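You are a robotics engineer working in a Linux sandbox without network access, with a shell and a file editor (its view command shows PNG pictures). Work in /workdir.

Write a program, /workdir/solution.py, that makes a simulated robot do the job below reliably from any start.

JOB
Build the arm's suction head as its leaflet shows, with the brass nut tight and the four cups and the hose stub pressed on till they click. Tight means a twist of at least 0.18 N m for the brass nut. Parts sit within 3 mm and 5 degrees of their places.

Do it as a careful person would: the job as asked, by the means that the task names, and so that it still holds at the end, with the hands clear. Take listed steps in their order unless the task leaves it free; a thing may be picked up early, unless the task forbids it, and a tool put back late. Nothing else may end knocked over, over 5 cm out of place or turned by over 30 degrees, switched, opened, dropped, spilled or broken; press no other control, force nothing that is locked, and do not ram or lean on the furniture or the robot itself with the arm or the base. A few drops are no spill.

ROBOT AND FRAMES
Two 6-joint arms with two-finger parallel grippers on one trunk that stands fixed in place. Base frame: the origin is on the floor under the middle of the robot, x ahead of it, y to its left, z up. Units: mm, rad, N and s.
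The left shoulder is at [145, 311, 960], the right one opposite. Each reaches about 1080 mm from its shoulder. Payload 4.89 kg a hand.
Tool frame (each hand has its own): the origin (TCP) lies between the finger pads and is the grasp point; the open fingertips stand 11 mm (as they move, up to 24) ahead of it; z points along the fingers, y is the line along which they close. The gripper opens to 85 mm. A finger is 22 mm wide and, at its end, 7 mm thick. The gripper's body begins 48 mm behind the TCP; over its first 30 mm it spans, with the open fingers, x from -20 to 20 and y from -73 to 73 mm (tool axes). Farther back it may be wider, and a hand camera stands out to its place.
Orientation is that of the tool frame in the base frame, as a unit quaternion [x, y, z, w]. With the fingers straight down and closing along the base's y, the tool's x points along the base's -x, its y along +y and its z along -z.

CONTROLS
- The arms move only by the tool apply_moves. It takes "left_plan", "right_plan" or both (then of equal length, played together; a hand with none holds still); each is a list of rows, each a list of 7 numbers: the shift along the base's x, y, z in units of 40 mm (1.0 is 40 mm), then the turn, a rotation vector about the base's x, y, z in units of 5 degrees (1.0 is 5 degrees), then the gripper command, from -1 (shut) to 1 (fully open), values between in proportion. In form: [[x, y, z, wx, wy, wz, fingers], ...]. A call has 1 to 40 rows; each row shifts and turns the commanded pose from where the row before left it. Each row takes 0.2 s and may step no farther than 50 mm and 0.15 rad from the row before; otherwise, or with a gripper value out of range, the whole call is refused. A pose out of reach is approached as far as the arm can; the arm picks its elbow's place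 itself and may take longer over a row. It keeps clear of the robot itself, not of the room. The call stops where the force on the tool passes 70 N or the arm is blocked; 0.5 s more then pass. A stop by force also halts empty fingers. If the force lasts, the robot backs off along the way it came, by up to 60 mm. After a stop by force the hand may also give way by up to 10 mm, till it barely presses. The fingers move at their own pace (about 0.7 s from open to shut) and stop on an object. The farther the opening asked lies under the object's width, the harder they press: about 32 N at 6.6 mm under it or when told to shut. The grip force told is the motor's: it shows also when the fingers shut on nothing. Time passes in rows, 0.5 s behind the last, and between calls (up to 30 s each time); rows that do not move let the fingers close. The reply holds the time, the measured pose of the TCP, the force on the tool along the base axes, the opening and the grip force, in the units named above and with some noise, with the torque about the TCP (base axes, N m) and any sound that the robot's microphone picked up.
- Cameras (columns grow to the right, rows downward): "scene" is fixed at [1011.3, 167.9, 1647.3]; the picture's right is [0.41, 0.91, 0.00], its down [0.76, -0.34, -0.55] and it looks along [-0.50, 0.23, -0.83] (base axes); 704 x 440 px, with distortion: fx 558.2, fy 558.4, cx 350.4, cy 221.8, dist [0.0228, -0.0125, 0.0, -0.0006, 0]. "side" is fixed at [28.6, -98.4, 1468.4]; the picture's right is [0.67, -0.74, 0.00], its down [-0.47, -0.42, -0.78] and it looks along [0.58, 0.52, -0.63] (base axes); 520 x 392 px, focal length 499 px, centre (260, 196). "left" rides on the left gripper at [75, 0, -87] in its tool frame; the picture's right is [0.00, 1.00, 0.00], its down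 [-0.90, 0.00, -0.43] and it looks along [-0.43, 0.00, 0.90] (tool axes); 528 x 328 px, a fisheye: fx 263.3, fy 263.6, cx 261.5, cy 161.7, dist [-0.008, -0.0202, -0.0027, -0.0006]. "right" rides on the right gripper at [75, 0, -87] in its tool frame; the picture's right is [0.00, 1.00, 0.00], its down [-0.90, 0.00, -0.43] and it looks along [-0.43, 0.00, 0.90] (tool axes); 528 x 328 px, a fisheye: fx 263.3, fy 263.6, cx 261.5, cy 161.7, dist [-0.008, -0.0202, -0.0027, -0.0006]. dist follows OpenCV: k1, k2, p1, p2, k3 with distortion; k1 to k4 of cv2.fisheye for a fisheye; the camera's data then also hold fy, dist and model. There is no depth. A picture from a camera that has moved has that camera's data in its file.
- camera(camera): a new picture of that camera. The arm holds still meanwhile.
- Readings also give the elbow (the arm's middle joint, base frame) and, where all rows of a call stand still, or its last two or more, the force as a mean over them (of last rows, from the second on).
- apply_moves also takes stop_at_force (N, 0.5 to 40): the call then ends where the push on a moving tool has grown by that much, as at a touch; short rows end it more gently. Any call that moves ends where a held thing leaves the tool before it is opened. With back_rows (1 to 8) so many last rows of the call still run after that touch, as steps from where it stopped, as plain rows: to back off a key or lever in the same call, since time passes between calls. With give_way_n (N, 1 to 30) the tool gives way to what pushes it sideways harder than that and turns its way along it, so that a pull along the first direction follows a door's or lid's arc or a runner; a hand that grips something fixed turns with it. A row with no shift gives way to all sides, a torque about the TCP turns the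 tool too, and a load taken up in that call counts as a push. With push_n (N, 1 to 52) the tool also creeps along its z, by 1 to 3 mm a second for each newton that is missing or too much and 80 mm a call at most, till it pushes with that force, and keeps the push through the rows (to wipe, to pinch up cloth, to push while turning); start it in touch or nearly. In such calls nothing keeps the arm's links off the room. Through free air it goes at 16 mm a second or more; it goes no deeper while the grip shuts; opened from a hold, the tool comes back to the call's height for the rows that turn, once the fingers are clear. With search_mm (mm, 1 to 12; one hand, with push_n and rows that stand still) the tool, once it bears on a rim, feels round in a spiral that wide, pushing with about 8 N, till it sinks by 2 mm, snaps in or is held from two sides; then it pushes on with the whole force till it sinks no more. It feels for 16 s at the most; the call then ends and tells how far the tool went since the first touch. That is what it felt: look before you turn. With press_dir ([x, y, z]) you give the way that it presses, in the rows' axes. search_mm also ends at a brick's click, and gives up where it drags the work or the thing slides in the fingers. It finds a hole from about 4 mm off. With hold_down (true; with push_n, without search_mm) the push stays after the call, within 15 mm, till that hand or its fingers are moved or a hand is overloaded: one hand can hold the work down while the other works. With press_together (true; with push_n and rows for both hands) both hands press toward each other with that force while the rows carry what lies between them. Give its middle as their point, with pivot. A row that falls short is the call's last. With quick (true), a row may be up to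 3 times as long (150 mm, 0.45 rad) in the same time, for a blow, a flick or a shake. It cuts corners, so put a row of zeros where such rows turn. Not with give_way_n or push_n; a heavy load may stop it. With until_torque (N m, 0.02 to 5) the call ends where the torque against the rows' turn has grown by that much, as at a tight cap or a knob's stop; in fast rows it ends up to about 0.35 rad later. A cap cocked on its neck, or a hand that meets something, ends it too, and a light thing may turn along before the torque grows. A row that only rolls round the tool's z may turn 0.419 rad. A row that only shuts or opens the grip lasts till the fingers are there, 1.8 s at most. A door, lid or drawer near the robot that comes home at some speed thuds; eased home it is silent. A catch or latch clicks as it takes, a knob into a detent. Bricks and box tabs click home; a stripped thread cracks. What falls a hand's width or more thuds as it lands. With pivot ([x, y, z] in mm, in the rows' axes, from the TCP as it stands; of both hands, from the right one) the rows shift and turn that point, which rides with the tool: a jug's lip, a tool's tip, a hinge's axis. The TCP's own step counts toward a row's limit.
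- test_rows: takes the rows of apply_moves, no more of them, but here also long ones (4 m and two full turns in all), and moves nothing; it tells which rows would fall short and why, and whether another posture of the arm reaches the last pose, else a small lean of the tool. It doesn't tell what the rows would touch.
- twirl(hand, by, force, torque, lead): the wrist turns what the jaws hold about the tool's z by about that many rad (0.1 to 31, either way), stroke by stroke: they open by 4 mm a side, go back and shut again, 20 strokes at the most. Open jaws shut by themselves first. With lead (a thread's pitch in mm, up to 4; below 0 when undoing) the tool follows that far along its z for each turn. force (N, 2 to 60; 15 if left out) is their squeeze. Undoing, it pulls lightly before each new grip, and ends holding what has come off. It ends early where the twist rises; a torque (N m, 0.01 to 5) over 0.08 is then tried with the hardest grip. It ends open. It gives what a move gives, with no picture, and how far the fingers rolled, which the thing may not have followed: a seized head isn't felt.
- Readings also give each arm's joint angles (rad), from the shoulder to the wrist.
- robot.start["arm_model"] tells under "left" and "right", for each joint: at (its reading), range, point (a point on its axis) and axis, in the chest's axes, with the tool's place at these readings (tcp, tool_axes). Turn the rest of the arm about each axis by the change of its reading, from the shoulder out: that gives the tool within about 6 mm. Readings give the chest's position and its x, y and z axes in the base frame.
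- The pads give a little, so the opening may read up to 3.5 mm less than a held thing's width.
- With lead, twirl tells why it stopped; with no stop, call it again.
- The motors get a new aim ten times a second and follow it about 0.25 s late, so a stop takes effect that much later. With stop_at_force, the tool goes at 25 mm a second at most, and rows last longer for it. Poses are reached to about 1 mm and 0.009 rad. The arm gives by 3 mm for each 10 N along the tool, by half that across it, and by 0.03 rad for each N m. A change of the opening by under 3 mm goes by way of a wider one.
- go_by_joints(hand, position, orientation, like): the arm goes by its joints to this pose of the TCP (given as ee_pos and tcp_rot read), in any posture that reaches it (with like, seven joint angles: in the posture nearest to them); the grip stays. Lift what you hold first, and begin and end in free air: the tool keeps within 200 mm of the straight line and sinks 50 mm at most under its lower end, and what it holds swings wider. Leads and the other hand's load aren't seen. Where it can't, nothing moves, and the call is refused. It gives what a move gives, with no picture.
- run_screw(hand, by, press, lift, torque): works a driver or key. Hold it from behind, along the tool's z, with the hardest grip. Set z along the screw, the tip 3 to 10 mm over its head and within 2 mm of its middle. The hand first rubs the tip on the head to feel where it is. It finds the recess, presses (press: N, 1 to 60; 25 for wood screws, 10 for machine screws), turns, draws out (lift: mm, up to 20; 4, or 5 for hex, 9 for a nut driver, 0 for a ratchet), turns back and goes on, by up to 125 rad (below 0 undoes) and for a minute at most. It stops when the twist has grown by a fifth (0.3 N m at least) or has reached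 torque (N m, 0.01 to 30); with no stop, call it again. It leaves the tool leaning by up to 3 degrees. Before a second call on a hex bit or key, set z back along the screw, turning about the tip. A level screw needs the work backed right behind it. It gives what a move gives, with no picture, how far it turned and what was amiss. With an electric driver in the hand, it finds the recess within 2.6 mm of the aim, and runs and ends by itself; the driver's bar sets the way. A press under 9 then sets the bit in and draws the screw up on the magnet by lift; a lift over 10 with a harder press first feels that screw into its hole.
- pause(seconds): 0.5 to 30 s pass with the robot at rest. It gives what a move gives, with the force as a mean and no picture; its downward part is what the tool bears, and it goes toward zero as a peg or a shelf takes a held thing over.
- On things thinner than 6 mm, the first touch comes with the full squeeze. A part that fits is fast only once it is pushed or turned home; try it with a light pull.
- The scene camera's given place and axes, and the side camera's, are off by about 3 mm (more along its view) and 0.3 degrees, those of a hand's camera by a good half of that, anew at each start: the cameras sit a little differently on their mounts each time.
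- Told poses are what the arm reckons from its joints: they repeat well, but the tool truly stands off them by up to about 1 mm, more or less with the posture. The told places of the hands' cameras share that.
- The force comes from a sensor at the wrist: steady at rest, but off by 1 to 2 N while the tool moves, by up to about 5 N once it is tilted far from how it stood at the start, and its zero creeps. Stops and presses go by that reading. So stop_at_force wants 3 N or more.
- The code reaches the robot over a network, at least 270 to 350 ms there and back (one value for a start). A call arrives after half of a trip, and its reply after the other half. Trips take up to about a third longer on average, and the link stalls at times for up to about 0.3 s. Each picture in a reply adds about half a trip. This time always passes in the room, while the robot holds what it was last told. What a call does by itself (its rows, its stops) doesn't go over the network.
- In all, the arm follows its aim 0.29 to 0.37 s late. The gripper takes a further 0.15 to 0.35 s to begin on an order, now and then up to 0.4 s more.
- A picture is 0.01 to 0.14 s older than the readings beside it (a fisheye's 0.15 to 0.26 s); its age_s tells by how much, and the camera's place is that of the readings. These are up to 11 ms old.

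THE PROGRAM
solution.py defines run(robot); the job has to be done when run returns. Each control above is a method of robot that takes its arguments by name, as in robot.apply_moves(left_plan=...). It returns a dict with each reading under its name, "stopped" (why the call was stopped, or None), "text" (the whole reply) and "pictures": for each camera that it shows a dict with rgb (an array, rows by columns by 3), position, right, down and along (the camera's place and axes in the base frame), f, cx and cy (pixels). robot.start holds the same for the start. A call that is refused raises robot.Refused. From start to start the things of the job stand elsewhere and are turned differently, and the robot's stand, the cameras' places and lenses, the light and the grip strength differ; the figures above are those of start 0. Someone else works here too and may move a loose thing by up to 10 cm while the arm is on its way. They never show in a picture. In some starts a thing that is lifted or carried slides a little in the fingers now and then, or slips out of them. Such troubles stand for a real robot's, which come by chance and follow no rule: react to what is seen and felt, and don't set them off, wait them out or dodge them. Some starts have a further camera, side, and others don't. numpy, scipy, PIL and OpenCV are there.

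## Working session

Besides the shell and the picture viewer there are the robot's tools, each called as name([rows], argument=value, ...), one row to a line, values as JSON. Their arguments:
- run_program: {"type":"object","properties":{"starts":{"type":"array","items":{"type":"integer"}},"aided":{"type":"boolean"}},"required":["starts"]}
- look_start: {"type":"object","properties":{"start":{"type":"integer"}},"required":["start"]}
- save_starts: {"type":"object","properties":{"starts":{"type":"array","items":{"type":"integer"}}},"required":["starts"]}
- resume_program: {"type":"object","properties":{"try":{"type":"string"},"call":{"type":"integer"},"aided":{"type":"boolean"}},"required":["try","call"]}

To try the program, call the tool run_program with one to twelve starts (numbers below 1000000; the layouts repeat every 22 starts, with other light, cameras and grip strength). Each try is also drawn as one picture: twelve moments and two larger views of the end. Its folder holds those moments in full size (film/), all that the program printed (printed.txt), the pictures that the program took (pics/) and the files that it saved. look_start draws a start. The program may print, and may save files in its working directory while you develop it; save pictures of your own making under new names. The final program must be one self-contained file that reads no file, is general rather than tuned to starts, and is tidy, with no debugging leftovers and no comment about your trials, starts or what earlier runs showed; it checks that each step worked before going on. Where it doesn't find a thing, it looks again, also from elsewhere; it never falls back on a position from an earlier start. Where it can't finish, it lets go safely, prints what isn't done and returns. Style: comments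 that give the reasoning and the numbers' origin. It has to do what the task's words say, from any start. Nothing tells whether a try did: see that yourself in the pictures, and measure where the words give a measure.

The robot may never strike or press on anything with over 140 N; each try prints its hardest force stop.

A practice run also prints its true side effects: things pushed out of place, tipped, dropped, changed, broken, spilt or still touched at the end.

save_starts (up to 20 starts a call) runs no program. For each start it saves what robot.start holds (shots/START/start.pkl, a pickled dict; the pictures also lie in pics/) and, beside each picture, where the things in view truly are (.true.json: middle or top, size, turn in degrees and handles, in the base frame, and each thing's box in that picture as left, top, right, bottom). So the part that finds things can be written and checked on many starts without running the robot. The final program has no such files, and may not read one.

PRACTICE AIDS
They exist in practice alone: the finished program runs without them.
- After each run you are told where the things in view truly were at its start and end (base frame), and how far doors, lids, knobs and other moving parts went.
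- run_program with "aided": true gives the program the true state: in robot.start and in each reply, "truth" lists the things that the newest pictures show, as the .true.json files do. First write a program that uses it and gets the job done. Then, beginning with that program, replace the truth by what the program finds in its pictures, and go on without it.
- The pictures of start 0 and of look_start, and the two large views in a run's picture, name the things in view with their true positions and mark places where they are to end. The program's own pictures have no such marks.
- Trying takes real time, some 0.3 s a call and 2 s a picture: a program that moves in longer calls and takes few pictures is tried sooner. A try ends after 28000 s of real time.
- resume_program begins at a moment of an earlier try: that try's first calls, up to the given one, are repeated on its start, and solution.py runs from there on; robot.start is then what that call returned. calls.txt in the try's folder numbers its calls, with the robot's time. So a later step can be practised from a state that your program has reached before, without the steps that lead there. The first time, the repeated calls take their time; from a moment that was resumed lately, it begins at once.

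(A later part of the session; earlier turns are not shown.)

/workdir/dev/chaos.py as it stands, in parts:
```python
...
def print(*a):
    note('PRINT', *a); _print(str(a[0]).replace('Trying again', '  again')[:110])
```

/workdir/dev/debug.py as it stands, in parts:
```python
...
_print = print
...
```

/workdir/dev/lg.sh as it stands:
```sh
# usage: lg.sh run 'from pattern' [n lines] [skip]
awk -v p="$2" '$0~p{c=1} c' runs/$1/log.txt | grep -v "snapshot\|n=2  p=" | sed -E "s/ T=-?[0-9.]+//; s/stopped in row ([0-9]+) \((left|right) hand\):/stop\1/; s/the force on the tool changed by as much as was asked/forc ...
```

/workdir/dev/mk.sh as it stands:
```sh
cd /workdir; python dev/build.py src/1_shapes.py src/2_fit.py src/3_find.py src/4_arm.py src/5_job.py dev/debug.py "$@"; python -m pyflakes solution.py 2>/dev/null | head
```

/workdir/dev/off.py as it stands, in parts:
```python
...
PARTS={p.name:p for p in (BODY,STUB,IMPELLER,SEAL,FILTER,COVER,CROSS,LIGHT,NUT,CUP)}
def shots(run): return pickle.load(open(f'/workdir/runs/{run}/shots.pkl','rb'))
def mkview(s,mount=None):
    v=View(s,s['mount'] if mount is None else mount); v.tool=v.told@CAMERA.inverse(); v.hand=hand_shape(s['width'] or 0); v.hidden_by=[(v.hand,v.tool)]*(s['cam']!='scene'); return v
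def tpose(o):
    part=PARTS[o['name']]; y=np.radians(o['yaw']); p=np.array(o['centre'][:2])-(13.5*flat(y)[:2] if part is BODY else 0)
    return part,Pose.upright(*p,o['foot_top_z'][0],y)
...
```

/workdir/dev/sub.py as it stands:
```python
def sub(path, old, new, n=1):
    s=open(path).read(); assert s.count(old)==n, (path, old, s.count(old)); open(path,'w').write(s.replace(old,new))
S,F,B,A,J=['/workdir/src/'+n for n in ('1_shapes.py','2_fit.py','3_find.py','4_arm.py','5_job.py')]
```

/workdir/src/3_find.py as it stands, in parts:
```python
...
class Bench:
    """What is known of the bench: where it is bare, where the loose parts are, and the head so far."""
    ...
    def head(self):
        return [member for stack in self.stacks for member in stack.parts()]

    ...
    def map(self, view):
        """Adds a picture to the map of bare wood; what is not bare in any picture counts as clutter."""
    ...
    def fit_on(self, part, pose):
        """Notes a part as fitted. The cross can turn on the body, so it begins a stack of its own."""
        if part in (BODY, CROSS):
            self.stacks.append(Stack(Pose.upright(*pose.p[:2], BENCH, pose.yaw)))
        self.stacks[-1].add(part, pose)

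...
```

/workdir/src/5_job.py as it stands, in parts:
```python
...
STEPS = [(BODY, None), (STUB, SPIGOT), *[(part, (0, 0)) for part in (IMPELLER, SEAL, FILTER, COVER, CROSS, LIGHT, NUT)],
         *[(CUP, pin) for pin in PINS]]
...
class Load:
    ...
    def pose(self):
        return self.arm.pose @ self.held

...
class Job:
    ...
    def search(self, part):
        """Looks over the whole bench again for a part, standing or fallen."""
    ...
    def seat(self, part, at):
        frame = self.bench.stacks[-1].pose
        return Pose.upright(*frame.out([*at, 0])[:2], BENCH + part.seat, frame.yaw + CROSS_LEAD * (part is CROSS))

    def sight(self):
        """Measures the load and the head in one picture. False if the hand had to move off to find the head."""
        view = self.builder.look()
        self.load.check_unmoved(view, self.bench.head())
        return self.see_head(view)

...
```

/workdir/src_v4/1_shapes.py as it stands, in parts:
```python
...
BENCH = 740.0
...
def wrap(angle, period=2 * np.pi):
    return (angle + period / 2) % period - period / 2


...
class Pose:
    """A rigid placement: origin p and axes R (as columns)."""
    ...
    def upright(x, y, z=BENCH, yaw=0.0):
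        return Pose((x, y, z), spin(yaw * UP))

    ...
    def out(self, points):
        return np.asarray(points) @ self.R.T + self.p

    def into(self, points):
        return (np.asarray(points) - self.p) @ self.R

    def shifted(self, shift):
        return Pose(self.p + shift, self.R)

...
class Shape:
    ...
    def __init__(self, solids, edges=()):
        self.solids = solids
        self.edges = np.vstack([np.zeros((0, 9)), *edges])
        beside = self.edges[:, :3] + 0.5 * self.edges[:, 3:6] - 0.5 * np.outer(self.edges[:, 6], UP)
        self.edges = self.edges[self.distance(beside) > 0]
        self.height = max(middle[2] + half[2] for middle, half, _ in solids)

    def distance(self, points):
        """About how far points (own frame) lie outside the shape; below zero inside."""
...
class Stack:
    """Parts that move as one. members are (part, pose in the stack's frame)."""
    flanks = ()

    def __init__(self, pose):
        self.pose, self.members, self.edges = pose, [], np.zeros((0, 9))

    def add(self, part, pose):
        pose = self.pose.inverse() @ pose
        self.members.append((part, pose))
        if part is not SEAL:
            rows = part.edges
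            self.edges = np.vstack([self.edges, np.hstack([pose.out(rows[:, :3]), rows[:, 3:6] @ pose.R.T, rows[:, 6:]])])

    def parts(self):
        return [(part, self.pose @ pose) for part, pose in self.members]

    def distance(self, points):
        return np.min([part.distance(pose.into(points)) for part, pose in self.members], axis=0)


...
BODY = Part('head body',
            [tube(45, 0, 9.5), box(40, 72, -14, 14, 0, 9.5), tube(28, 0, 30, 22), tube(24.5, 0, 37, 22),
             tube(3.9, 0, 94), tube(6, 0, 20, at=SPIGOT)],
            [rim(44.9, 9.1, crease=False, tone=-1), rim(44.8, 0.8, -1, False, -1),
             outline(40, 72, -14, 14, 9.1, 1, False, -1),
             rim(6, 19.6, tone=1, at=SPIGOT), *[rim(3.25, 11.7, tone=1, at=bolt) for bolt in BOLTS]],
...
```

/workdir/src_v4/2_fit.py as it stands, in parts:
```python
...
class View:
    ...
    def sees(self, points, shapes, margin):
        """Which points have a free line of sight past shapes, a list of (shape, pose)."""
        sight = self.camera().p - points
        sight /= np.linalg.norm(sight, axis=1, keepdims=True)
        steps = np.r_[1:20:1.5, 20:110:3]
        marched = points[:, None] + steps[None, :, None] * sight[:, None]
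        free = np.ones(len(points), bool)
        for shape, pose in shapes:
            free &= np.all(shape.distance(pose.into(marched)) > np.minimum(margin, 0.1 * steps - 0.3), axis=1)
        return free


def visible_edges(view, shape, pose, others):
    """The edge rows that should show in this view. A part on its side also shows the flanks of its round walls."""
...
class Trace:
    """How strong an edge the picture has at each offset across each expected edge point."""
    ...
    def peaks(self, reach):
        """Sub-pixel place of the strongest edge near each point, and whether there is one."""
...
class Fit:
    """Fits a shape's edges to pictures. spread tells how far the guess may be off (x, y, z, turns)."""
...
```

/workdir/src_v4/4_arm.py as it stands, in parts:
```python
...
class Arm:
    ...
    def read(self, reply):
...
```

```bash
cd /workdir && sh dev/lg.sh 037_start14 "===== filter cover" 75
```

```text
 ===== filter cover
 plan filter cover right 0.0 room 15.0 distance 833.71
#95 t=179 r n=8 p=[724.5, 84.6, 879.3] y=-165 F=[0.0, 0.0, -0.2] w=72.5 
#96 shot 37 right 
 seen filter cover 0 0.99 [724.28 78.32 740. ] share 0.80/100
 seen filter cover 0 0.3 [724.28 78.32 740. ] share 0.80/100
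#97 t=182 r n=4 p=[724.5, 77.8, 797.9] y=-165 F=[0.3, -0.2, 0.0] w=72.5 
#98 shot 38 right 
 close [724.84 78.58 740. ] share 0.78/107
#99 t=184 r n=4 {saf: 5} p=[725.6, 77.8, 767.9] y=-165 F=[-0.2, -0.3, 0.1] w=72.5 
#101 shot 39 right 
 gripped [725.25 78.64 740. ] yaw 0.1 share 0.57/113
 room 9.67
#102 t=191 r n=11 p=[773.9, -50.4, 882.4] y=-167 F=[0.1, -0.1, -0.3] w=55.2 
#103 shot 40 right ['filter cover [773.0, -50.0, 869.0] -110.0 t0']
 held [773.2 -49.92 854.55] yaw -2.1 tilt 0.3 share 0.58/113 [-0.17 -0.19 0. ]
 head [773.33 -49.69 740. ] yaw 21.2 share 0.43/165
#104 t=193 r n=6 p=[802.9, -40.7, 930.3] y=-163 F=[-0.2, 0.1, -0.5] w=55.2 
#105 shot 41 right ['filter cover [802.0, -41.0, 916.0] -105.0 t0']
 find head [774.05 -49.98 740.00] [773.9 -49.71 740. ] yaw 20.5 share 0.50/305
 room 9.68
#106 t=200 r n=6 p=[775.2, -50.4, 882.9] y=-159 F=[0.2, -0.1, -0.4] w=55.2 
#107 shot 42 right ['filter cover [774.0, -50.0, 869.0] -102.0 t0']
 held [774.47 -50. 855.35] yaw 5.7 tilt 0.3 share 0.57/113 [-0. -0.01 0. ]
 head [773.52 -49.58 740. ] yaw 21.1 share 0.38/168
#108 t=203 r n=6 p=[802.4, -40.9, 929.5] y=-162 F=[0.0, -0.2, -0.7] w=55.2 
#109 shot 43 right ['filter cover [801.0, -41.0, 916.0] -105.0 t0']
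 find head [773.89 -49.70 740.00] [773.93 -49.63 740. ] yaw 20.4 share 0.52/303
 room 9.67
#110 t=210 r n=6 p=[775.5, -50.2, 882.9] y=-159 F=[0.1, 0.0, -0.3] w=55.2 
#111 shot 44 right ['filter cover [774.0, -50.0, 869.0] -102.0 t0']
 held [774.98 -50.02 855.08] yaw 5.4 tilt 0.5 share 0.59/112 [-0. 0.07 0. ]
 head [773.77 -49.65 740. ] yaw 20.6 share 0.44/168
#112 t=213 r n=6 p=[802.5, -40.7, 929.9] y=-162 F=[-0.1, -0.4, -0.6] w=55.2 
#113 shot 45 right ['filter cover [801.0, -41.0, 916.0] -105.0 t0']
 find head [773.93 -49.63 740.00] [774.29 -49.63 740. ] yaw 20.7 share 0.51/304
 room 9.67
#114 t=220 r n=6 p=[774.7, -49.8, 882.7] y=-160 F=[0.1, -0.2, -0.5] w=55.2 
#115 shot 46 right ['filter cover [774.0, -50.0, 869.0] -103.0 t0']
 held [774.32 -49.68 854.89] yaw 5.1 tilt 0.1 share 0.55/113 [0.1 0.04 0. ]
 head [773.47 -49.78 740. ] yaw 21.5 share 0.34/167
#116 t=223 r n=6 p=[803.0, -40.5, 929.7] y=-162 F=[0.0, -0.7, -0.6] w=55.2 
#117 shot 47 right ['filter cover [802.0, -41.0, 916.0] -105.0 t0']
 find head [774.28 -49.62 740.00] [773.94 -49.68 740. ] yaw 20.4 share 0.53/307
 PRINT Trying again: the filter cover could not be lined up.
#118 t=229 r n=3 p=[803.0, -40.6, 929.8] y=-162 F=[0.3, -0.5, -0.6] w=55.2 
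 set down [632. 72. 768.] lean -0.04 room 15.0
#119 t=233 r n=14 p=[632.1, 72.0, 811.8] y=-165 F=[0.4, -0.4, -0.3] w=55.2 
#120 shot 48 right ['filter cover [631.0, 72.0, 798.0] -108.0 t0']
 held [631.9 72.4 784.14] yaw 0.1 tilt 0.4 share 0.65/113 [-0.06 -0.05 0. ]
#121 t=237 r n=7 {saf: 5} p=[632.1, 72.1, 768.3] y=-165 F=[-0.1, 0.1, 1.0] w=55.2 stop7 force
 touched at [631.88 72.48 740.63 ] height 0.47 tilt 0.34
#123 t=241 r n=6 p=[632.3, 71.8, 878.6] y=-165 F=[0.1, -0.5, -0.5] w=63.9 
#124 t=242 r n=3 p=[632.3, 71.9, 878.5] y=-165 F=[0.1, -0.4, -0.3] w=63.9 
 plan filter cover right 0.0 room 15.0 distance 754.72
#125 t=244 r n=3 p=[632.4, 71.8, 878.5] y=-165 F=[0.4, -0.5, -0.2] w=71.9 
#126 shot 49 right 
 seen filter cover 0 0.99 [631.07 72.03 740. ] share 0.74/101
 seen filter cover 0 0.3 [631.07 72.03 740. ] yaw 0.1 share 0.75/101
#127 t=246 r n=4 p=[631.2, 71.7, 797.6] y=-165 F=[0.1, -0.2, -0.1] w=71.9 
#128 shot 50 right 
 close [631.59 72.46 740. ] yaw 0.1 share 0.72/107
#129 t=249 r n=4 {saf: 5} p=[632.2, 72.2, 768.2] y=-165 F=[0.6, -0.4, 0.0] w=71.9 
#131 shot 51 right 
 gripped [631.97 72.66 740. ] yaw 0.2 share 0.63/113
 room 10.19
#132 t=256 r n=13 p=[773.6, -49.8, 883.2] y=-167 F=[0.2, -0.6, -0.9] w=55.2 
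#133 shot 52 right ['filter cover [773.0, -50.0, 869.0] -110.0 t0']
 held [773.71 -49.17 855.21] yaw -2.2 tilt 0.2 share 0.49/112 [0.11 0.11 0. ]
 head [773.82 -49.74 740. ] yaw 20.8 share 0.38/167
#134 t=258 r n=6 p=[803.0, -41.3, 929.7] y=-162 F=[0.2, -0.5, -0.7] w=55.2 
#135 shot 53 right ['filter cover [802.0, -41.0, 915.0] -105.0 t0']
 find head [773.93 -49.67 740.00] [774.16 -49.57 740. ] yaw 20.3 share 0.52/304
 room 10.19
#136 t=265 r n=6 p=[774.6, -49.7, 882.9] y=-160 F=[0.3, -0.2, -0.6] w=55.2 
```

```bash
cd /workdir && sh dev/lg.sh 037_start17 "===== seal" 62
```

```text
 ===== seal ring
 plan seal ring right 36.0 room 15.0 distance 708.59
#50 t=106 r n=7 p=[638.0, 36.5, 879.5] y=135 F=[-1.8, 0.0, -2.3] w=20.5 
#51 shot 20 right 
 seen seal ring 0 0.39 [617.24 22.44 740. ] share 0.62/144
 seen seal ring 0 0.3 [617.25 22.46 740. ] share 0.61/144
#52 t=109 r n=5 p=[643.2, 35.4, 783.7] y=135 F=[-1.9, 0.0, -2.6] w=20.5 
#53 shot 21 right 
 close [617. 22.6 740. ] yaw -0.1 share 0.86/95
#54 t=111 r n=2 {saf: 5} p=[643.2, 35.4, 768.5] y=135 F=[-1.7, 0.1, -2.1] w=20.5 
#56 shot 22 right 
 gripped [618.51 19.94 740. ] share 0.91/55
 room -2.35
#57 t=117 r n=13 p=[805.9, -41.2, 883.5] y=131 F=[-2.3, -0.2, -2.2] w=4.0 
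#58 shot 23 right ['seal ring [782.0, -55.0, 859.0] 32.0 t0']
 held [781.01 -54.69 854.79] yaw -3.7 share 0.76/55 [ 0.27 -0.01 0. ]
 head [780.38 -55.5 740. ] yaw -41.2 share 0.49/142
#59 t=122 r n=14 p=[809.8, -47.5, 929.7] y=-163 F=[0.1, 0.9, 0.6] w=4.0 
#60 shot 24 right ['seal ring [828.0, -71.0, 907.0] 100.0 t36']
 find head [780.35 -55.27 740.00] [780.39 -55.22 740. ] yaw -40.9 share 0.89/255
 room -2.75
#61 t=130 r n=14 p=[807.2, -44.1, 883.6] y=124 F=[-2.2, 0.4, -1.9] w=4.0 
#62 shot 25 right ['seal ring [782.0, -55.0, 859.0] 25.0 t1']
 held [780.7 -54.65 854.85] yaw -11.0 tilt 0.3 share 0.75/55 [ 0.28 -0.14 0. ]
 head [779.88 -55.45 740. ] yaw -41.2 share 0.43/145
#63 t=134 r n=14 p=[810.1, -46.2, 930.2] y=-163 F=[-0.1, 1.4, -0.4] w=4.0 
#64 shot 26 right ['seal ring [829.0, -69.0, 907.0] 101.0 t36']
 find head [780.38 -55.21 740.00] [780.5 -55.14 740. ] yaw -41.0 share 0.87/255
 room -2.72
#65 t=142 r n=14 p=[805.2, -40.5, 883.7] y=132 F=[-2.5, -0.3, -2.0] w=4.0 
#66 shot 27 right ['seal ring [782.0, -55.0, 859.0] 33.0 t1']
 SLID [780.74 -54.39 855.63] yaw -3.1 tilt 0.9 share 0.85/54 [ 0.48 -0.02 0.94] [ 0.59 0.44 -1.18]
 head [780.21 -55.57 740. ] yaw -41.3 share 0.50/137
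#67 t=147 r n=14 p=[810.0, -47.3, 930.6] y=-163 F=[-0.2, 1.1, 0.0] w=4.0 
#68 shot 28 right ['seal ring [828.0, -70.0, 907.0] 101.0 t36']
 find head [780.49 -55.13 740.00] [780.51 -55.29 740. ] yaw -41.1 share 0.87/255
 room -3.54
#69 t=155 r n=14 p=[807.3, -43.5, 884.4] y=124 F=[-2.8, 0.0, -1.8] w=4.0 
#70 shot 29 right ['seal ring [782.0, -55.0, 859.0] 25.0 t2']
 held [781.3 -54.05 855.07] yaw -11.1 tilt 0.4 share 0.81/54 [0.25 0.27 0. ]
 head [780.15 -55.48 740. ] yaw -41.3 share 0.43/148
#71 t=160 r n=14 p=[810.0, -46.6, 930.3] y=-163 F=[-0.1, 0.8, 0.0] w=4.0 
#72 shot 30 right ['seal ring [828.0, -70.0, 907.0] 101.0 t36']
 find head [780.51 -55.28 740.00] [780.52 -55.23 740. ] yaw -41.0 share 0.91/255
 PRINT Trying again: the seal ring could not be lined up.
#73 t=165 r n=3 p=[810.0, -46.6, 930.1] y=-163 F=[-0.3, 0.8, 0.1] w=4.0 
 set down [614. 67. 770.] lean 36.09 room 15.0
#74 t=170 r n=15 p=[614.8, 67.5, 812.7] y=-165 F=[-0.9, 0.3, -0.7] w=4.0 
#75 shot 31 right ['seal ring [617.0, 40.0, 787.0] 96.0 t2']
 held [616.14 39.99 783.14] yaw 60.1 tilt 0.5 share 0.81/54 [ 0.09 0.06 -0. ]
#76 t=173 r n=7 {saf: 5} p=[614.9, 67.6, 768.8] y=-165 F=[-1.4, 0.6, 0.7] w=4.0 stop7 force
 touched at [616.31 40.05 739.27 ] height -0.99 tilt 0.51
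#78 t=177 r n=6 p=[614.8, 66.9, 880.9] y=-165 F=[-0.4, 0.8, -0.9] w=12.0 
#79 t=179 r n=3 p=[614.9, 67.0, 880.9] y=-165 F=[-0.8, 0.8, -1.0] w=12.0 
 plan seal ring right 36.0 room 15.0 distance 722.06
#80 t=181 r n=3 p=[618.6, 68.4, 881.0] y=-165 F=[-1.7, 0.4, -0.9] w=20.0 
#81 shot 32 right 
 seen seal ring 0 0.49 [616.13 39.67 740. ] share 0.73/144
 seen seal ring 0 0.3 [616.12 39.67 740. ] yaw 60.2 share 0.73/144
#82 t=184 r n=5 p=[618.4, 68.3, 783.5] y=-165 F=[-1.0, 0.9, -0.8] w=20.0 
#83 shot 33 right 
 close [616.12 39.64 740. ] share 0.86/95
```

```bash
cd /workdir && cat dev/show2.py dev/off.py dev/zoom.py; grep -h "^ *head \|find head" runs/03[27]_*/log.txt | sed -E 's/.*share ([0-9.]+).*/\1/' | sort | awk '{b=int($1*20)/20; h[b]++} END {for (k in h) print k, h[k]}' | sort -n
```

```text
# usage: show2.py run:idx[:full] ...
import pickle,sys,cv2,numpy as np
ims=[]
for a in sys.argv[1:]:
    run,i,*full=a.split(':'); s=pickle.load(open(f'/workdir/runs/{run}/shots.pkl','rb'))[int(i)]
    im=(255*(s['rgb'][:,:,::-1]/255.)**0.7).astype(np.uint8)
    im=cv2.resize(im,(528,328)) if full else cv2.resize(im[110:274,130:394],None,fx=2,fy=2,interpolation=cv2.INTER_CUBIC)
    im=im.copy(); cv2.putText(im,f"{run[-7:]} {i}",(5,20),0,0.6,(0,255,255),1); ims.append(im)
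while len(ims)%3: ims.append(ims[0]*0)
cv2.imwrite('/workdir/dev/a.png',np.vstack([np.hstack(ims[i:i+3]) for i in range(0,len(ims),3)]))
import pickle,time,sys
exec(open('/workdir/solution.py').read())
note=lambda *a:_print('     ',*a)
PARTS={p.name:p for p in (BODY,STUB,IMPELLER,SEAL,FILTER,COVER,CROSS,LIGHT,NUT,CUP)}
def shots(run): return pickle.load(open(f'/workdir/runs/{run}/shots.pkl','rb'))
def mkview(s,mount=None):
    v=View(s,s['mount'] if mount is None else mount); v.tool=v.told@CAMERA.inverse(); v.hand=hand_shape(s['width'] or 0); v.hidden_by=[(v.hand,v.tool)]*(s['cam']!='scene'); return v
def tpose(o):
    part=PARTS[o['name']]; y=np.radians(o['yaw']); p=np.array(o['centre'][:2])-(13.5*flat(y)[:2] if part is BODY else 0)
    return part,Pose.upright(*p,o['foot_top_z'][0],y)
def things(s): return [tpose(o) for o in s['truth'] if o['name'] in PARTS]
# usage: zoom.py name run:idx ... : crops round a true thing
exec(open('/workdir/dev/off.py').read())
ims=[]
for a in sys.argv[2:]:
    run,i=a.split(':'); S=shots(run); s=S[int(i)]; v=mkview(s)
    o=min((o for k in (0,1,-1,2,-2) for o in S[min(int(i)+k,len(S)-1)]['truth'] if sys.argv[1] in o['name']),key=lambda o:np.linalg.norm((v.tool.p-o['centre'])[:2]))
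    h=70; c=np.int32(np.clip(v.project(np.array(o['centre'])),h,np.array(v.rgb.shape[1::-1])-h))
    im=(255*(v.rgb[:,:,::-1]/255.)**0.7).astype(np.uint8)[c[1]-h:c[1]+h,c[0]-h:c[0]+h]
    im=cv2.resize(im,(390,390),interpolation=cv2.INTER_CUBIC); cv2.putText(im,f"{run[-7:]} {i}",(3,14),0,0.5,(0,255,255),1); ims.append(im)
while len(ims)%4: ims.append(ims[0]*0)
cv2.imwrite('/workdir/dev/a.png',np.vstack([np.hstack(ims[i:i+4]) for i in range(0,len(ims),4)]))
0.15 3
0.2 4
0.25 7
0.3 7
0.35 9
0.4 8
0.45 7
0.5 21
0.55 14
0.6 17
0.65 45
0.7 88
0.75 131
0.8 146
0.85 122
0.9 54
0.95 35
1 4
```

```bash
cd /workdir && cat > dev/t12.py <<'E'
# usage: t12.py run:idx ... : draws the head's expected edges (hits green, misses red) from the truth
exec(open('/workdir/dev/off.py').read())
def headof(S,i):
    T=None
    for k in range(0,30):
        for j in (i-k,i+k):
            if 0<=j<len(S) and any(o['name']=='head body' for o in S[j]['truth']): T=S[j]['truth']; break
        if T: break
    o=[o for o in T if o['name']=='head body'][0]; _,bp=tpose(o)
    b=Bench(); b.fit_on(BODY,bp); held=[]
    s=S[i]
    for part,at in STEPS[1:]:
        for o in s['truth']:
            if o['name']==part.name:
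                _,p=tpose(o); seat=b.stacks[-1].pose.out([*at,0])
                if np.hypot(*(p.p-seat)[:2])<4 and abs(p.p[2]-BENCH-part.seat)<3: b.fit_on(part,Pose.upright(*seat[:2],BENCH+part.seat,p.yaw))
    for o in s['truth']:
        if o['name'] in PARTS and o['foot_top_z'][0]>826.5: held.append(tpose(o))
    return b,held
if __name__=='__main__':
  ims=[]
  for a in sys.argv[1:]:
    run,i=a.split(':'); S=shots(run); v=mkview(S[int(i)]); b,held=headof(S,int(i)); top=b.stacks[-1]
    fit=Fit([v],top,top.pose,others=held,reach=4); _print(a,[p.name for p,_ in b.head()],fit)
    rows=visible_edges(v,top,fit.pose,held); t=Trace(v,rows,fit.pose,1.2); at,ok=t.peaks(1.2); miss=np.sum((t.pixels-at)*t.normals,axis=1)
    c=np.int32(np.clip(t.pixels.mean(axis=0),[130,100],[528-130,328-100])); K=3
    im=(255*(v.rgb[:,:,::-1]/255.)**0.7).astype(np.uint8)[c[1]-100:c[1]+100,c[0]-130:c[0]+130]
    im=cv2.resize(im,None,fx=K,fy=K,interpolation=cv2.INTER_CUBIC)
    for p,o,m in zip(t.pixels,ok,miss):
        q=np.int32((p-c+[130,100]+0.5)*K); cv2.circle(im,tuple(map(int,q)),1,(0,255,0) if o and abs(m)<0.7 else (0,0,255) if o else (255,0,255),-1)
    ims.append(im)
  while len(ims)%2: ims.append(ims[0]*0)
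  cv2.imwrite('/workdir/dev/a.png',np.vstack([np.hstack(ims[i:i+2]) for i in range(0,len(ims),2)]))
E
python dev/t12.py 037_start14:40 037_start14:41 037_start17:23 037_start17:25
```

```text
037_start14:40 ['head body', 'hose stub', 'impeller', 'seal ring', 'pleated filter'] [773.32 -49.7  740.  ] yaw 21.2 tilt 0.0 share 0.42/166
037_start14:41 ['head body', 'hose stub', 'impeller', 'seal ring', 'pleated filter'] [773.9  -49.71 740.  ] yaw 20.5 tilt 0.0 share 0.50/304
037_start17:23 ['head body', 'hose stub', 'impeller'] [780.37 -55.48 740.  ] yaw -41.1 tilt 0.0 share 0.51/138
037_start17:25 ['head body', 'hose stub', 'impeller'] [779.87 -55.44 740.  ] yaw -41.1 tilt 0.0 share 0.46/130
```

View /workdir/dev/a.png

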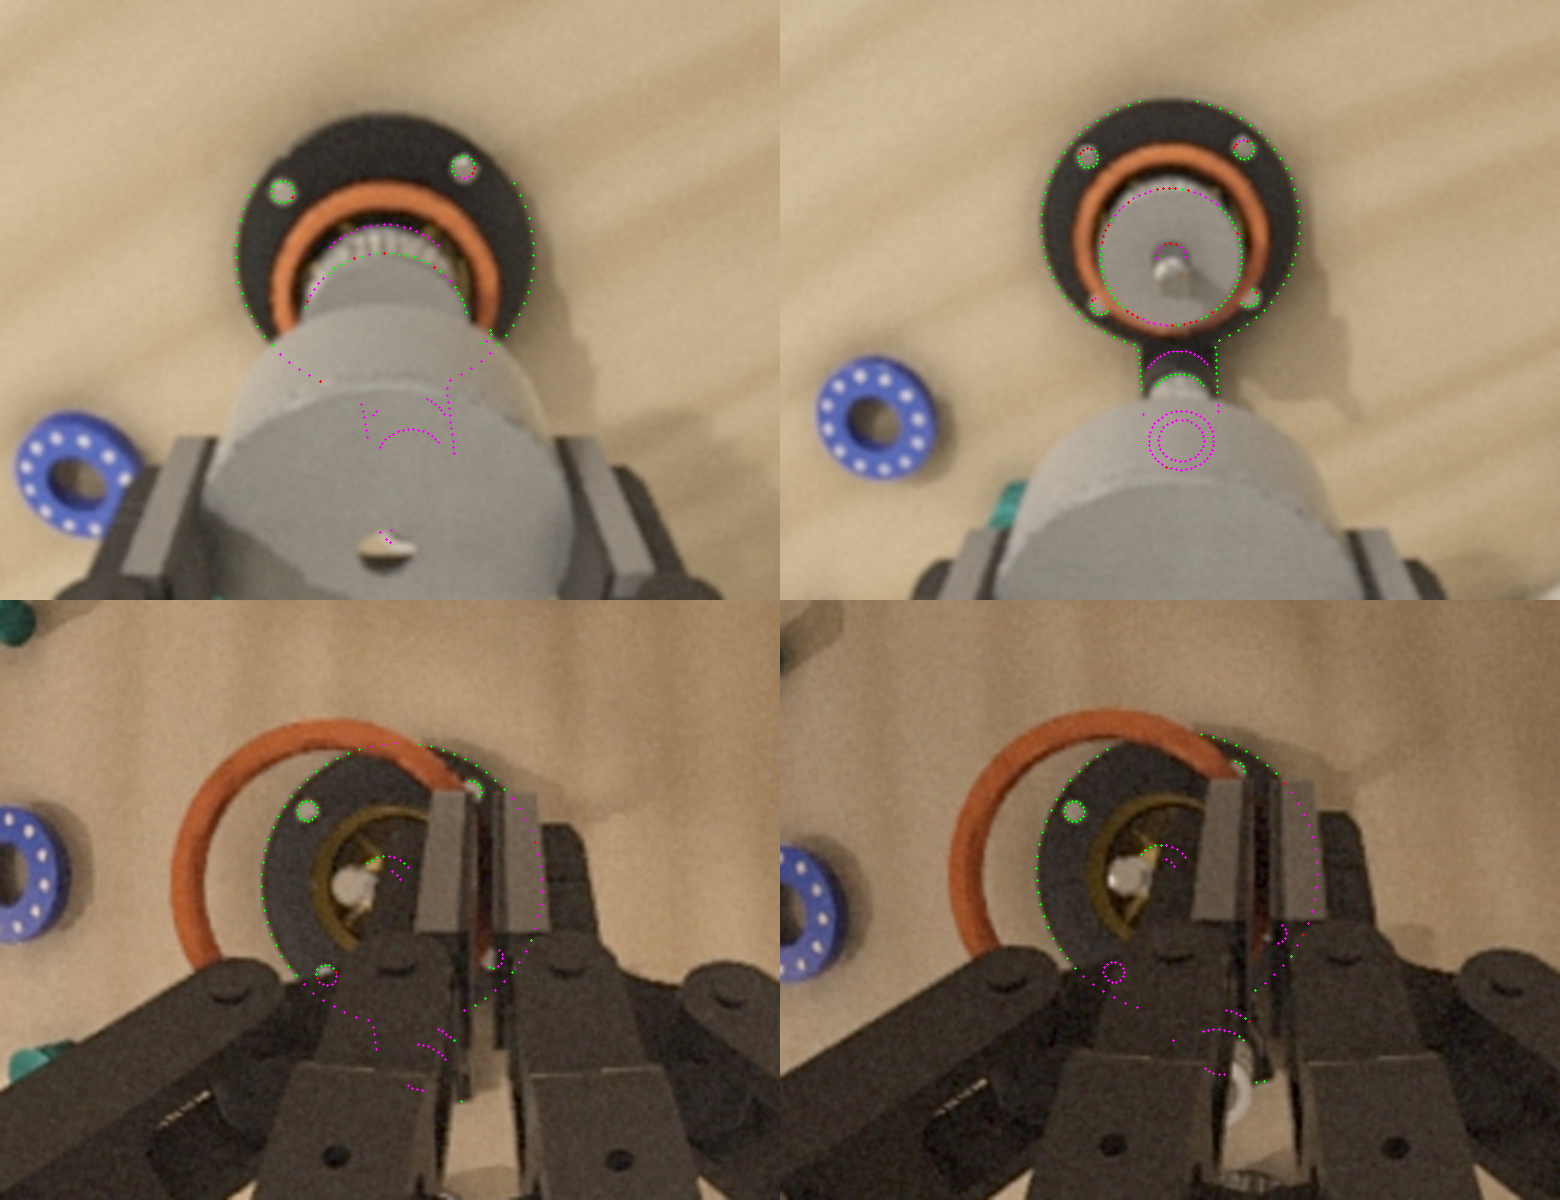

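```bash
cd /workdir && cp -r src src_v5 && cat dev/sub.py && cat > dev/t13.py <<'E'
# offline: the head fits of some runs, from the truth
import sys,glob,re
src=open('/workdir/dev/t12.py').read().split("if __name__")[0]; exec(src)
res=[]
for d in sorted(glob.glob('/workdir/runs/'+sys.argv[1])):
    run=d.split('/')[-1]; S=shots(run); last=None; idx=[]
    for l in open(d+'/log.txt'):
        m=re.search(r'shot (\d+)',l)
        if m and l[0]=='#': last=int(m.group(1))
        if l.startswith('    head') and last not in idx: idx.append(last)
    t0=time.time(); out=[]
    for i in idx:
        v=mkview(S[i]); b,held=headof(S,i); top=b.stacks[-1]
        fit=Fit([v],top,top.pose.shifted([1.5,-1.5,0]),others=held,reach=4)
        out.append((i,len(b.head()),fit.share,fit.count,*(fit.pose.p-top.pose.p)[:2],np.degrees(wrap(fit.pose.yaw-top.pose.yaw))))
    out=np.array(out); res.append(out)
    _print(run,len(out),'min share',np.sort(out[:,2])[:5].round(2),'min count',np.sort(out[:,3])[:3],'sd',out[:,4:].std(axis=0).round(2),'t',round((time.time()-t0)/len(out),2))
pickle.dump(res,open('/tmp/t13_'+sys.argv[2]+'.pkl','wb'))
E
python dev/t13.py "037*" old
python - <<'E'
exec(open('/workdir/dev/sub.py').read())
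sub(F,'''        sight /= np.linalg.norm(sight, axis=1, keepdims=True)
        steps = np.r_[1:20:1.5, 20:110:3]
        marched = points[:, None] + steps[None, :, None] * sight[:, None]
        free = np.ones(len(points), bool)
        for shape, pose in shapes:
            free &= np.all(shape.distance(pose.into(marched)) > np.minimum(margin, 0.1 * steps - 0.3), axis=1)
        return free''','''        length = np.linalg.norm(sight, axis=1, keepdims=True)
        steps = np.r_[1:20:1.5, 20:min(length.min(initial=330), 330) - 40:3]
        marched = points[:, None] + steps[None, :, None] * (sight / length)[:, None]
        free = np.ones(len(points), bool)
        for shape, pose in shapes:
            own = pose.into(marched)
            near = np.all((own > shape.bounds[0] - 2) & (own < shape.bounds[1] + 2), axis=2)
            ray, step = np.nonzero(near)
            free[ray[shape.distance(own[near]) <= np.minimum(margin, 0.1 * steps[step] - 0.3)]] = False
        return free''')
sub(S,'''        self.height = max(middle[2] + half[2] for middle, half, _ in solids)
''','''        self.bounds = np.min([m - h for m, h, _ in solids], axis=0), np.max([m + h for m, h, _ in solids], axis=0)
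        self.height = self.bounds[1][2]
''')
sub(S,'''    flanks = ()

''','''    flanks, bounds = (), (np.array([-75, -75, 0]), np.array([75, 75, 105]))

''')
sub(S,'''            rows = part.edges
''','''            rows = part.edges[(part.edges[:, 8] >= 0) | (part is BODY)]
''')
E
sh dev/mk.sh; python dev/t13.py "037*" new
```

```text
def sub(path, old, new, n=1):
    s=open(path).read(); assert s.count(old)==n, (path, old, s.count(old)); open(path,'w').write(s.replace(old,new))
S,F,B,A,J=['/workdir/src/'+n for n in ('1_shapes.py','2_fit.py','3_find.py','4_arm.py','5_job.py')]
037_start1 39 min share [0.42 0.52 0.57 0.58 0.62] min count [68. 69. 74.] sd [0.43 0.38 0.34] t 0.03
037_start10 46 min share [0.44 0.55 0.58 0.6  0.66] min count [62. 73. 75.] sd [0.4  0.58 0.36] t 0.03
037_start13 40 min share [0.56 0.56 0.57 0.61 0.63] min count [68. 72. 75.] sd [0.43 0.27 0.32] t 0.03
037_start14 48 min share [0.34 0.37 0.37 0.38 0.39] min count [74. 86. 93.] sd [0.53 0.45 0.53] t 0.03
037_start17 41 min share [0.45 0.46 0.5  0.51 0.52] min count [60. 65. 72.] sd [0.32 0.34 0.26] t 0.03
037_start19 39 min share [0.47 0.47 0.53 0.55 0.56] min count [68. 70. 71.] sd [0.43 0.47 0.28] t 0.03
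037_start20 36 min share [0.48 0.7  0.73 0.75 0.75] min count [69. 70. 75.] sd [0.21 0.34 0.32] t 0.03
037_start21 36 min share [0.52 0.57 0.66 0.69 0.69] min count [67. 73. 75.] sd [0.46 0.28 0.16] t 0.03
037_start3 38 min share [0.42 0.61 0.64 0.65 0.66] min count [80. 84. 95.] sd [0.44 0.5  0.33] t 0.03
037_start1 39 min share [0.52 0.65 0.7  0.7  0.77] min count [59. 63. 67.] sd [0.43 0.38 0.34] t 0.03
037_start10 46 min share [0.45 0.58 0.67 0.67 0.67] min count [49. 51. 61.] sd [0.41 0.59 0.37] t 0.03
037_start13 40 min share [0.64 0.69 0.69 0.7  0.7 ] min count [43. 64. 68.] sd [0.43 0.27 0.31] t 0.03
037_start14 48 min share [0.47 0.48 0.49 0.53 0.54] min count [62. 71. 78.] sd [0.54 0.45 0.51] t 0.03
037_start17 41 min share [0.69 0.69 0.73 0.74 0.75] min count [34. 34. 35.] sd [0.32 0.33 0.25] t 0.03
037_start19 39 min share [0.56 0.63 0.63 0.63 0.64] min count [43. 60. 68.] sd [0.42 0.47 0.3 ] t 0.03
037_start20 36 min share [0.47 0.76 0.76 0.76 0.79] min count [64. 68. 70.] sd [0.23 0.34 0.31] t 0.03
037_start21 36 min share [0.49 0.67 0.69 0.71 0.72] min count [49. 61. 66.] sd [0.46 0.28 0.17] t 0.03
037_start3 38 min share [0.71 0.72 0.72 0.72 0.74] min count [39. 52. 72.] sd [0.44 0.5  0.37] t 0.03
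```

```bash
cd /workdir && python - <<'E'
import pickle,glob,numpy as np
r=pickle.load(open('/tmp/t13_new.pkl','rb'))
for d,o in zip(sorted(glob.glob('runs/037*')),r):
    print(d[5:], [(int(x[0]),int(x[1]),round(x[2],2),int(x[3])) for x in o if x[2]<0.6])
E
```

```text
037_start1 [(21, 1, np.float64(0.52), 63)]
037_start10 [(12, 1, np.float64(0.45), 51), (66, 7, np.float64(0.58), 100)]
037_start13 []
037_start14 [(40, 5, np.float64(0.47), 105), (42, 5, np.float64(0.55), 107), (46, 5, np.float64(0.48), 108), (52, 5, np.float64(0.49), 105), (54, 5, np.float64(0.53), 107), (56, 5, np.float64(0.54), 108), (58, 5, np.float64(0.54), 104), (68, 5, np.float64(0.58), 108)]
037_start17 []
037_start19 [(57, 7, np.float64(0.56), 94)]
037_start20 [(13, 1, np.float64(0.47), 64)]
037_start21 [(15, 1, np.float64(0.49), 61)]
037_start3 []
```

```bash
cd /workdir && python dev/t12.py 037_start14:40 037_start10:12 037_start20:13 037_start19:57
```

```text
037_start14:40 ['head body', 'hose stub', 'impeller', 'seal ring', 'pleated filter'] [773.37 -49.72 740.  ] yaw 20.7 tilt 0.0 share 0.53/105
037_start10:12 ['head body'] [605.73 455.91 740.  ] yaw 86.1 tilt 0.0 share 0.45/51
037_start20:13 ['head body'] [ 436.89 -227.92  740.  ] yaw -164.0 tilt 0.0 share 0.47/64
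037_start19:57 ['head body', 'hose stub', 'impeller', 'seal ring', 'pleated filter', 'filter cover', 'nozzle cross'] [748.62 -70.31 740.  ] yaw 49.7 tilt 0.0 share 0.59/94
```

View /workdir/dev/a.png

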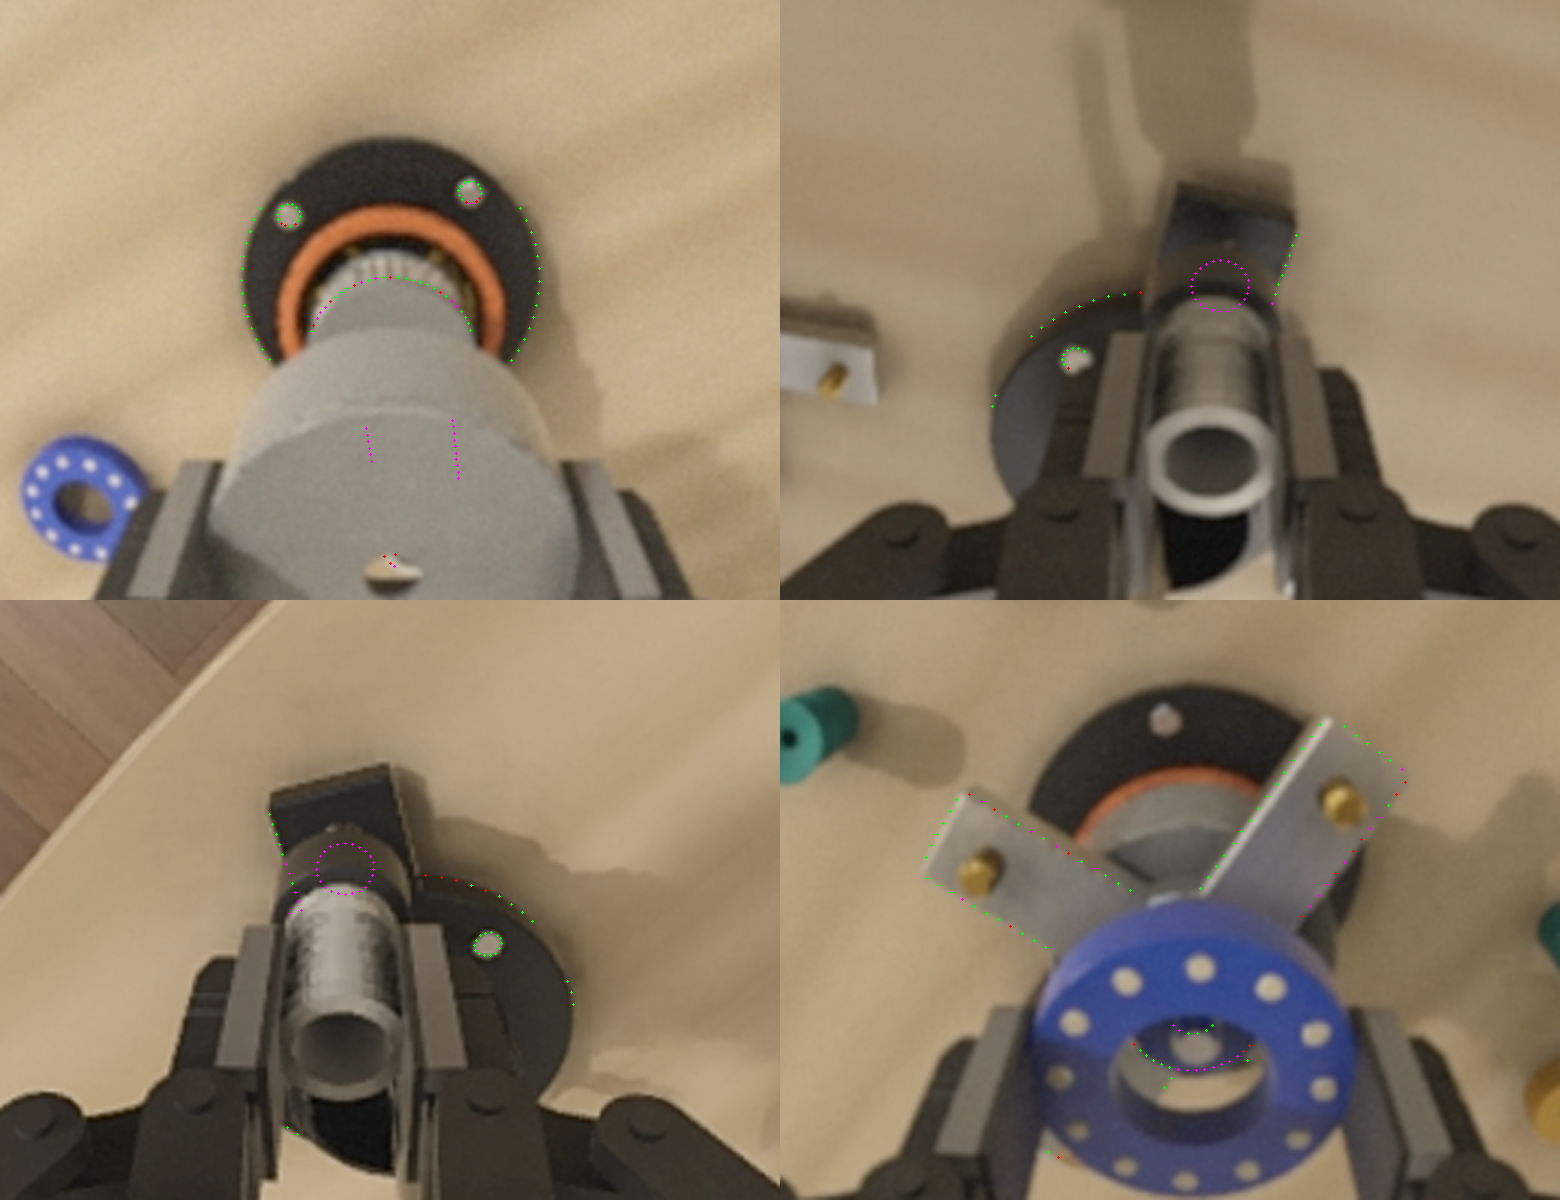

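```bash
cd /workdir && python - <<'E'
exec(open('/workdir/dev/sub.py').read())
sub(F,'''        steps = np.r_[1:20:1.5, 20:min(length.min(initial=330), 330) - 40:3]
''','''        steps = np.r_[1:20:1.5, 20:min(length.max(initial=0), 330) - 30:3]
''')
s=open('/workdir/dev/t12.py').read().replace("o['foot_top_z'][0]>826.5","(o['foot_top_z'][0]>826.5 or o['name']=='hose stub' and o['foot_top_z'][0]>760)"); open('/workdir/dev/t12.py','w').write(s)
E
sh dev/mk.sh; python dev/t13.py "03[27]*" new; sh dev/lg.sh 037_start10 "===== impeller" 100
```

```text
032_start0 40 min share [0.7  0.76 0.77 0.77 0.77] min count [33. 59. 67.] sd [0.53 0.4  0.36] t 0.03
032_start10 20 min share [0.   0.7  0.75 0.79 0.8 ] min count [ 0. 29. 60.] sd [0.3  0.33 0.18] t 0.03
032_start11 36 min share [0.62 0.64 0.66 0.71 0.71] min count [58. 65. 67.] sd [0.59 0.48 0.43] t 0.03
032_start12 36 min share [0.64 0.68 0.71 0.72 0.73] min count [61. 62. 67.] sd [0.32 0.51 0.28] t 0.03
 ===== impeller
 plan impeller left 0.0 room 15.0 distance 454.32
#36 t=76 l n=8 p=[477.4, 598.7, 879.1] y=142 F=[0.2, 0.3, -0.3] w=32.0 
#37 shot 14 left 
 seen impeller 0 0.98 [479.53 601.34 740. ] share 0.90/63
 seen impeller 0 0.3 [479.54 601.32 740. ] share 0.90/63
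#38 t=78 l n=4 p=[479.0, 601.9, 802.5] y=142 F=[0.0, 0.1, 1.1] w=32.0 
#39 shot 15 left 
 close [479.53 601.34 740. ] share 0.00/68
 PRINT Trying again: the impeller is no longer where it was seen.
#40 t=81 l n=5 p=[478.5, 601.6, 879.1] y=142 F=[-0.5, -0.2, -0.3] w=32.0 
 plan impeller left 0.0 room 15.0 distance 457.05
#41 t=82 l n=3 p=[478.6, 601.6, 879.1] y=142 F=[-0.3, 0.2, -0.3] w=32.0 
#42 shot 16 left 
 seen impeller 0 0.96 [533.24 574.92 740. ] share 0.95/73
 plan impeller left 0.0 room 15.0 distance 497.95
#43 t=85 l n=4 p=[532.5, 576.1, 879.1] y=135 F=[-0.7, 0.4, -0.4] w=32.0 
#44 shot 17 left 
 seen impeller 0 0.97 [533.45 574.89 740. ] share 0.86/63
 seen impeller 0 0.3 [533.45 574.88 740. ] share 0.87/63
#45 t=87 l n=4 p=[532.6, 575.3, 802.2] y=135 F=[0.4, 0.6, 0.1] w=32.0 
#46 shot 18 left 
 close [533.35 574.78 740. ] share 0.78/68
#47 t=90 l n=3 {saf: 5} p=[532.6, 574.3, 782.0] y=135 F=[0.0, 0.6, 0.2] w=32.0 
#49 shot 19 left 
 gripped [533.8 574.59 740. ] share 0.64/64
 room 0.63
#50 t=95 l n=11 p=[605.4, 457.4, 896.8] y=177 F=[-0.7, 0.2, -0.2] w=15.7 
#51 shot 20 left ['impeller [604.0, 457.0, 869.0] -17.0 t0']
 held [606.03 457.73 855.03] yaw 42.1 tilt 0.3 share 0.75/63 [-0.09 0.02 0. ]
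 head [606.21 457.67 740. ] yaw 86.4 share 0.80/193
#52 t=97 l n=4 {saf: 8} p=[605.1, 457.0, 884.1] y=177 F=[0.0, 0.1, -0.1] w=15.7 
#53 shot 21 left ['impeller [604.0, 457.0, 856.0] -17.0 t0']
 held [605.7 457.36 841.89] yaw 42.2 tilt 0.3 share 0.70/63 [0.06 0.01 0. ]
 head [605.96 457.45 740. ] yaw 86.5 share 0.84/166
 shift [ 0.19 0.12 -0. ] turn 0.0 tilt 0.25
#54 t=99 l n=1 p=[605.1, 457.0, 884.2] y=177 F=[-0.2, 0.6, 0.0] w=15.7 
#55 t=104 l n=13 {saf: 6.0} p=[606.3, 457.8, 791.7] y=177 F=[0.6, -0.3, 0.8] w=15.2 stop13 force
 gap -0.51
#57 t=108 l n=5 p=[606.0, 457.5, 879.9] y=177 F=[0.2, 0.1, -0.9] w=20.3 
#58 shot 22 left 
 head [606.03 457.47 740. ] yaw 86.5 share 0.82/194
 placed [605.93 457.47 749.98] yaw 86.5 tilt 0.1 share 0.56/32 [-0.1 -0. -0. ] True
 placed [605.75 457.36 751.44] yaw 86.5 tilt 0.2 share 0.62/32 [-0.3 -0.1 1.4] True
 ===== seal ring
 plan seal ring left 36.0 room 15.0 distance 306.94
#59 t=112 l n=8 p=[376.6, 422.2, 879.6] y=172 F=[1.2, 0.9, -0.4] w=20.3 
#60 shot 23 left 
 seen seal ring 0 0.46 [370.96 397.91 740. ] share 0.57/144
 seen seal ring 0 0.3 [370.97 397.93 740. ] share 0.58/144
#61 t=114 l n=5 p=[382.3, 423.7, 784.2] y=173 F=[0.4, 1.0, -0.1] w=20.3 
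#62 shot 24 left 
 close [370.98 397.99 740. ] yaw -0.1 share 0.94/94
#63 t=116 l n=2 {saf: 5} p=[382.0, 423.9, 768.6] y=173 F=[0.9, 0.4, 0.1] w=20.3 
#65 shot 25 left 
 gripped [371.07 398.73 740. ] yaw -0.1 share 0.40/62
 room 0.01
#66 t=123 l n=15 p=[615.1, 483.5, 882.7] y=176 F=[0.6, 1.5, -0.5] w=4.0 
#67 shot 26 left ['seal ring [609.0, 457.0, 858.0] 6.0 t0']
 held [605.43 457.42 854.33] yaw 3.7 tilt 0.1 share 0.24/62 [-0.25 0.52 0. ]
 head [606.29 457.72 740. ] yaw 86.7 share 0.61/160
#68 t=127 l n=8 {saf: 8} p=[615.4, 484.0, 814.1] y=177 F=[0.4, 0.9, -0.8] w=4.0 
#69 shot 27 left ['seal ring [609.0, 458.0, 790.0] 6.0 t0']
 held [605.77 458.4 785.74] yaw 3.7 tilt 0.1 share 0.38/64 [-0.13 1.34 -0. ]
 head [606.41 457.55 740. ] yaw 86.5 share 0.83/87
 shift [ 0.46 0.48 -0. ] turn 0.06
#70 t=129 l n=1 p=[616.7, 484.8, 813.1] y=177 F=[0.4, 0.8, -0.2] w=4.0 
#71 t=131 l n=3 {saf: 6.0} p=[616.9, 485.0, 801.2] y=177 F=[0.5, 0.7, -0.7] w=4.0 stop3 force
 gap 2.86
#73 t=135 l n=5 p=[615.8, 484.2, 880.4] y=177 F=[0.9, 0.8, -0.8] w=12.0 
#74 shot 28 left 
 head [606.47 457.5 740. ] yaw 86.9 share 0.50/144
 placed [606.5 457.48 770.01] yaw 86.9 share 0.25/96 [ 0. -0. 0.] True
 placed [610.12 457.55 773.2 ] yaw 87.5 tilt 13.4 share 0.79/92 [3.7 0. 3.2] True
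#75 t=139 l n=10 p=[634.3, 467.8, 930.1] y=-162 F=[-0.4, -0.2, -0.3] w=12.0 
#76 shot 29 left 
 head [605.83 457.41 740. ] yaw 86.7 share 0.79/240
 placed [605.97 457.41 770.02] yaw 86.7 share 0.31/144 [ 0.1 -0. 0. ] True
 placed [609.99 457.65 773.1 ] yaw 87.1 tilt 10.5 share 0.69/160 [4.2 0.2 3.1] True
#77 t=144 l n=17 p=[584.9, 480.4, 929.8] y=-47 F=[-0.2, 0.0, -0.3] w=12.0 
#78 shot 30 left 
 head [605.96 457.48 740. ] yaw 86.6 share 0.78/245
 placed [605.85 457.33 770.05] yaw 86.6 share 0.27/144 [-0.1 -0.2 0.1] True
 placed [610.13 457.72 773.6 ] yaw 86.1 tilt 13.7 share 0.72/144 [4.2 0.2 3.6] True
#79 t=153 l n=31 p=[602.3, 427.9, 929.9] y=83 F=[-0.1, 0.6, -0.2] w=12.0 
#80 shot 31 left 
 head [605.9 457.37 740. ] yaw 86.5 share 0.85/246
 placed [605.88 457.72 769.94] yaw 86.5 share 0.33/144 [-0. 0.4 -0.1] True
 placed [610.27 457.73 773.63] yaw 87.0 tilt 12.6 share 0.76/144 [4.4 0.4 3.6] True
 PRINT Trying again: the seal ring does not sit right.
#81 t=156 l n=3 p=[602.3, 427.9, 930.0] y=84 F=[-0.3, 0.4, -0.5] w=12.0 
#82 shot 32 left 
 head [605.89 457.37 740. ] yaw 86.4 share 0.84/246
 placed [605.9 457.74 769.93] yaw 86.4 share 0.33/144 [ 0. 0.4 -0.1] True
 placed [610.26 457.7 773.65] yaw 87.0 tilt 12.6 share 0.77/144 [4.4 0.3 3.6] True
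#83 t=161 l n=17 p=[634.0, 466.6, 929.9] y=-162 F=[-0.6, -0.2, -0.3] w=12.0 
#84 shot 33 left 
 head [606.01 457.37 740. ] yaw 86.8 share 0.82/240
 placed [605.97 457.4 769.95] yaw 86.8 share 0.30/144 [-0. 0. -0.] True
 placed [610.29 457.5 772.64] yaw 86.8 tilt 11.3 share 0.68/164 [4.3 0.1 2.6] TrueTraceback (most recent call last):
  File "/workdir/dev/t13.py", line 17, in <module>
    _print(run,len(out),'min share',np.sort(out[:,2])[:5].round(2),'min count',np.sort(out[:,3])[:3],'sd',out[:,4:].std(axis=0).round(2),'t',round((time.time()-t0)/len(out),2))
                                            ~~~^^^^^
IndexError: too many indices for array: array is 1-dimensional, but 2 were indexed
```

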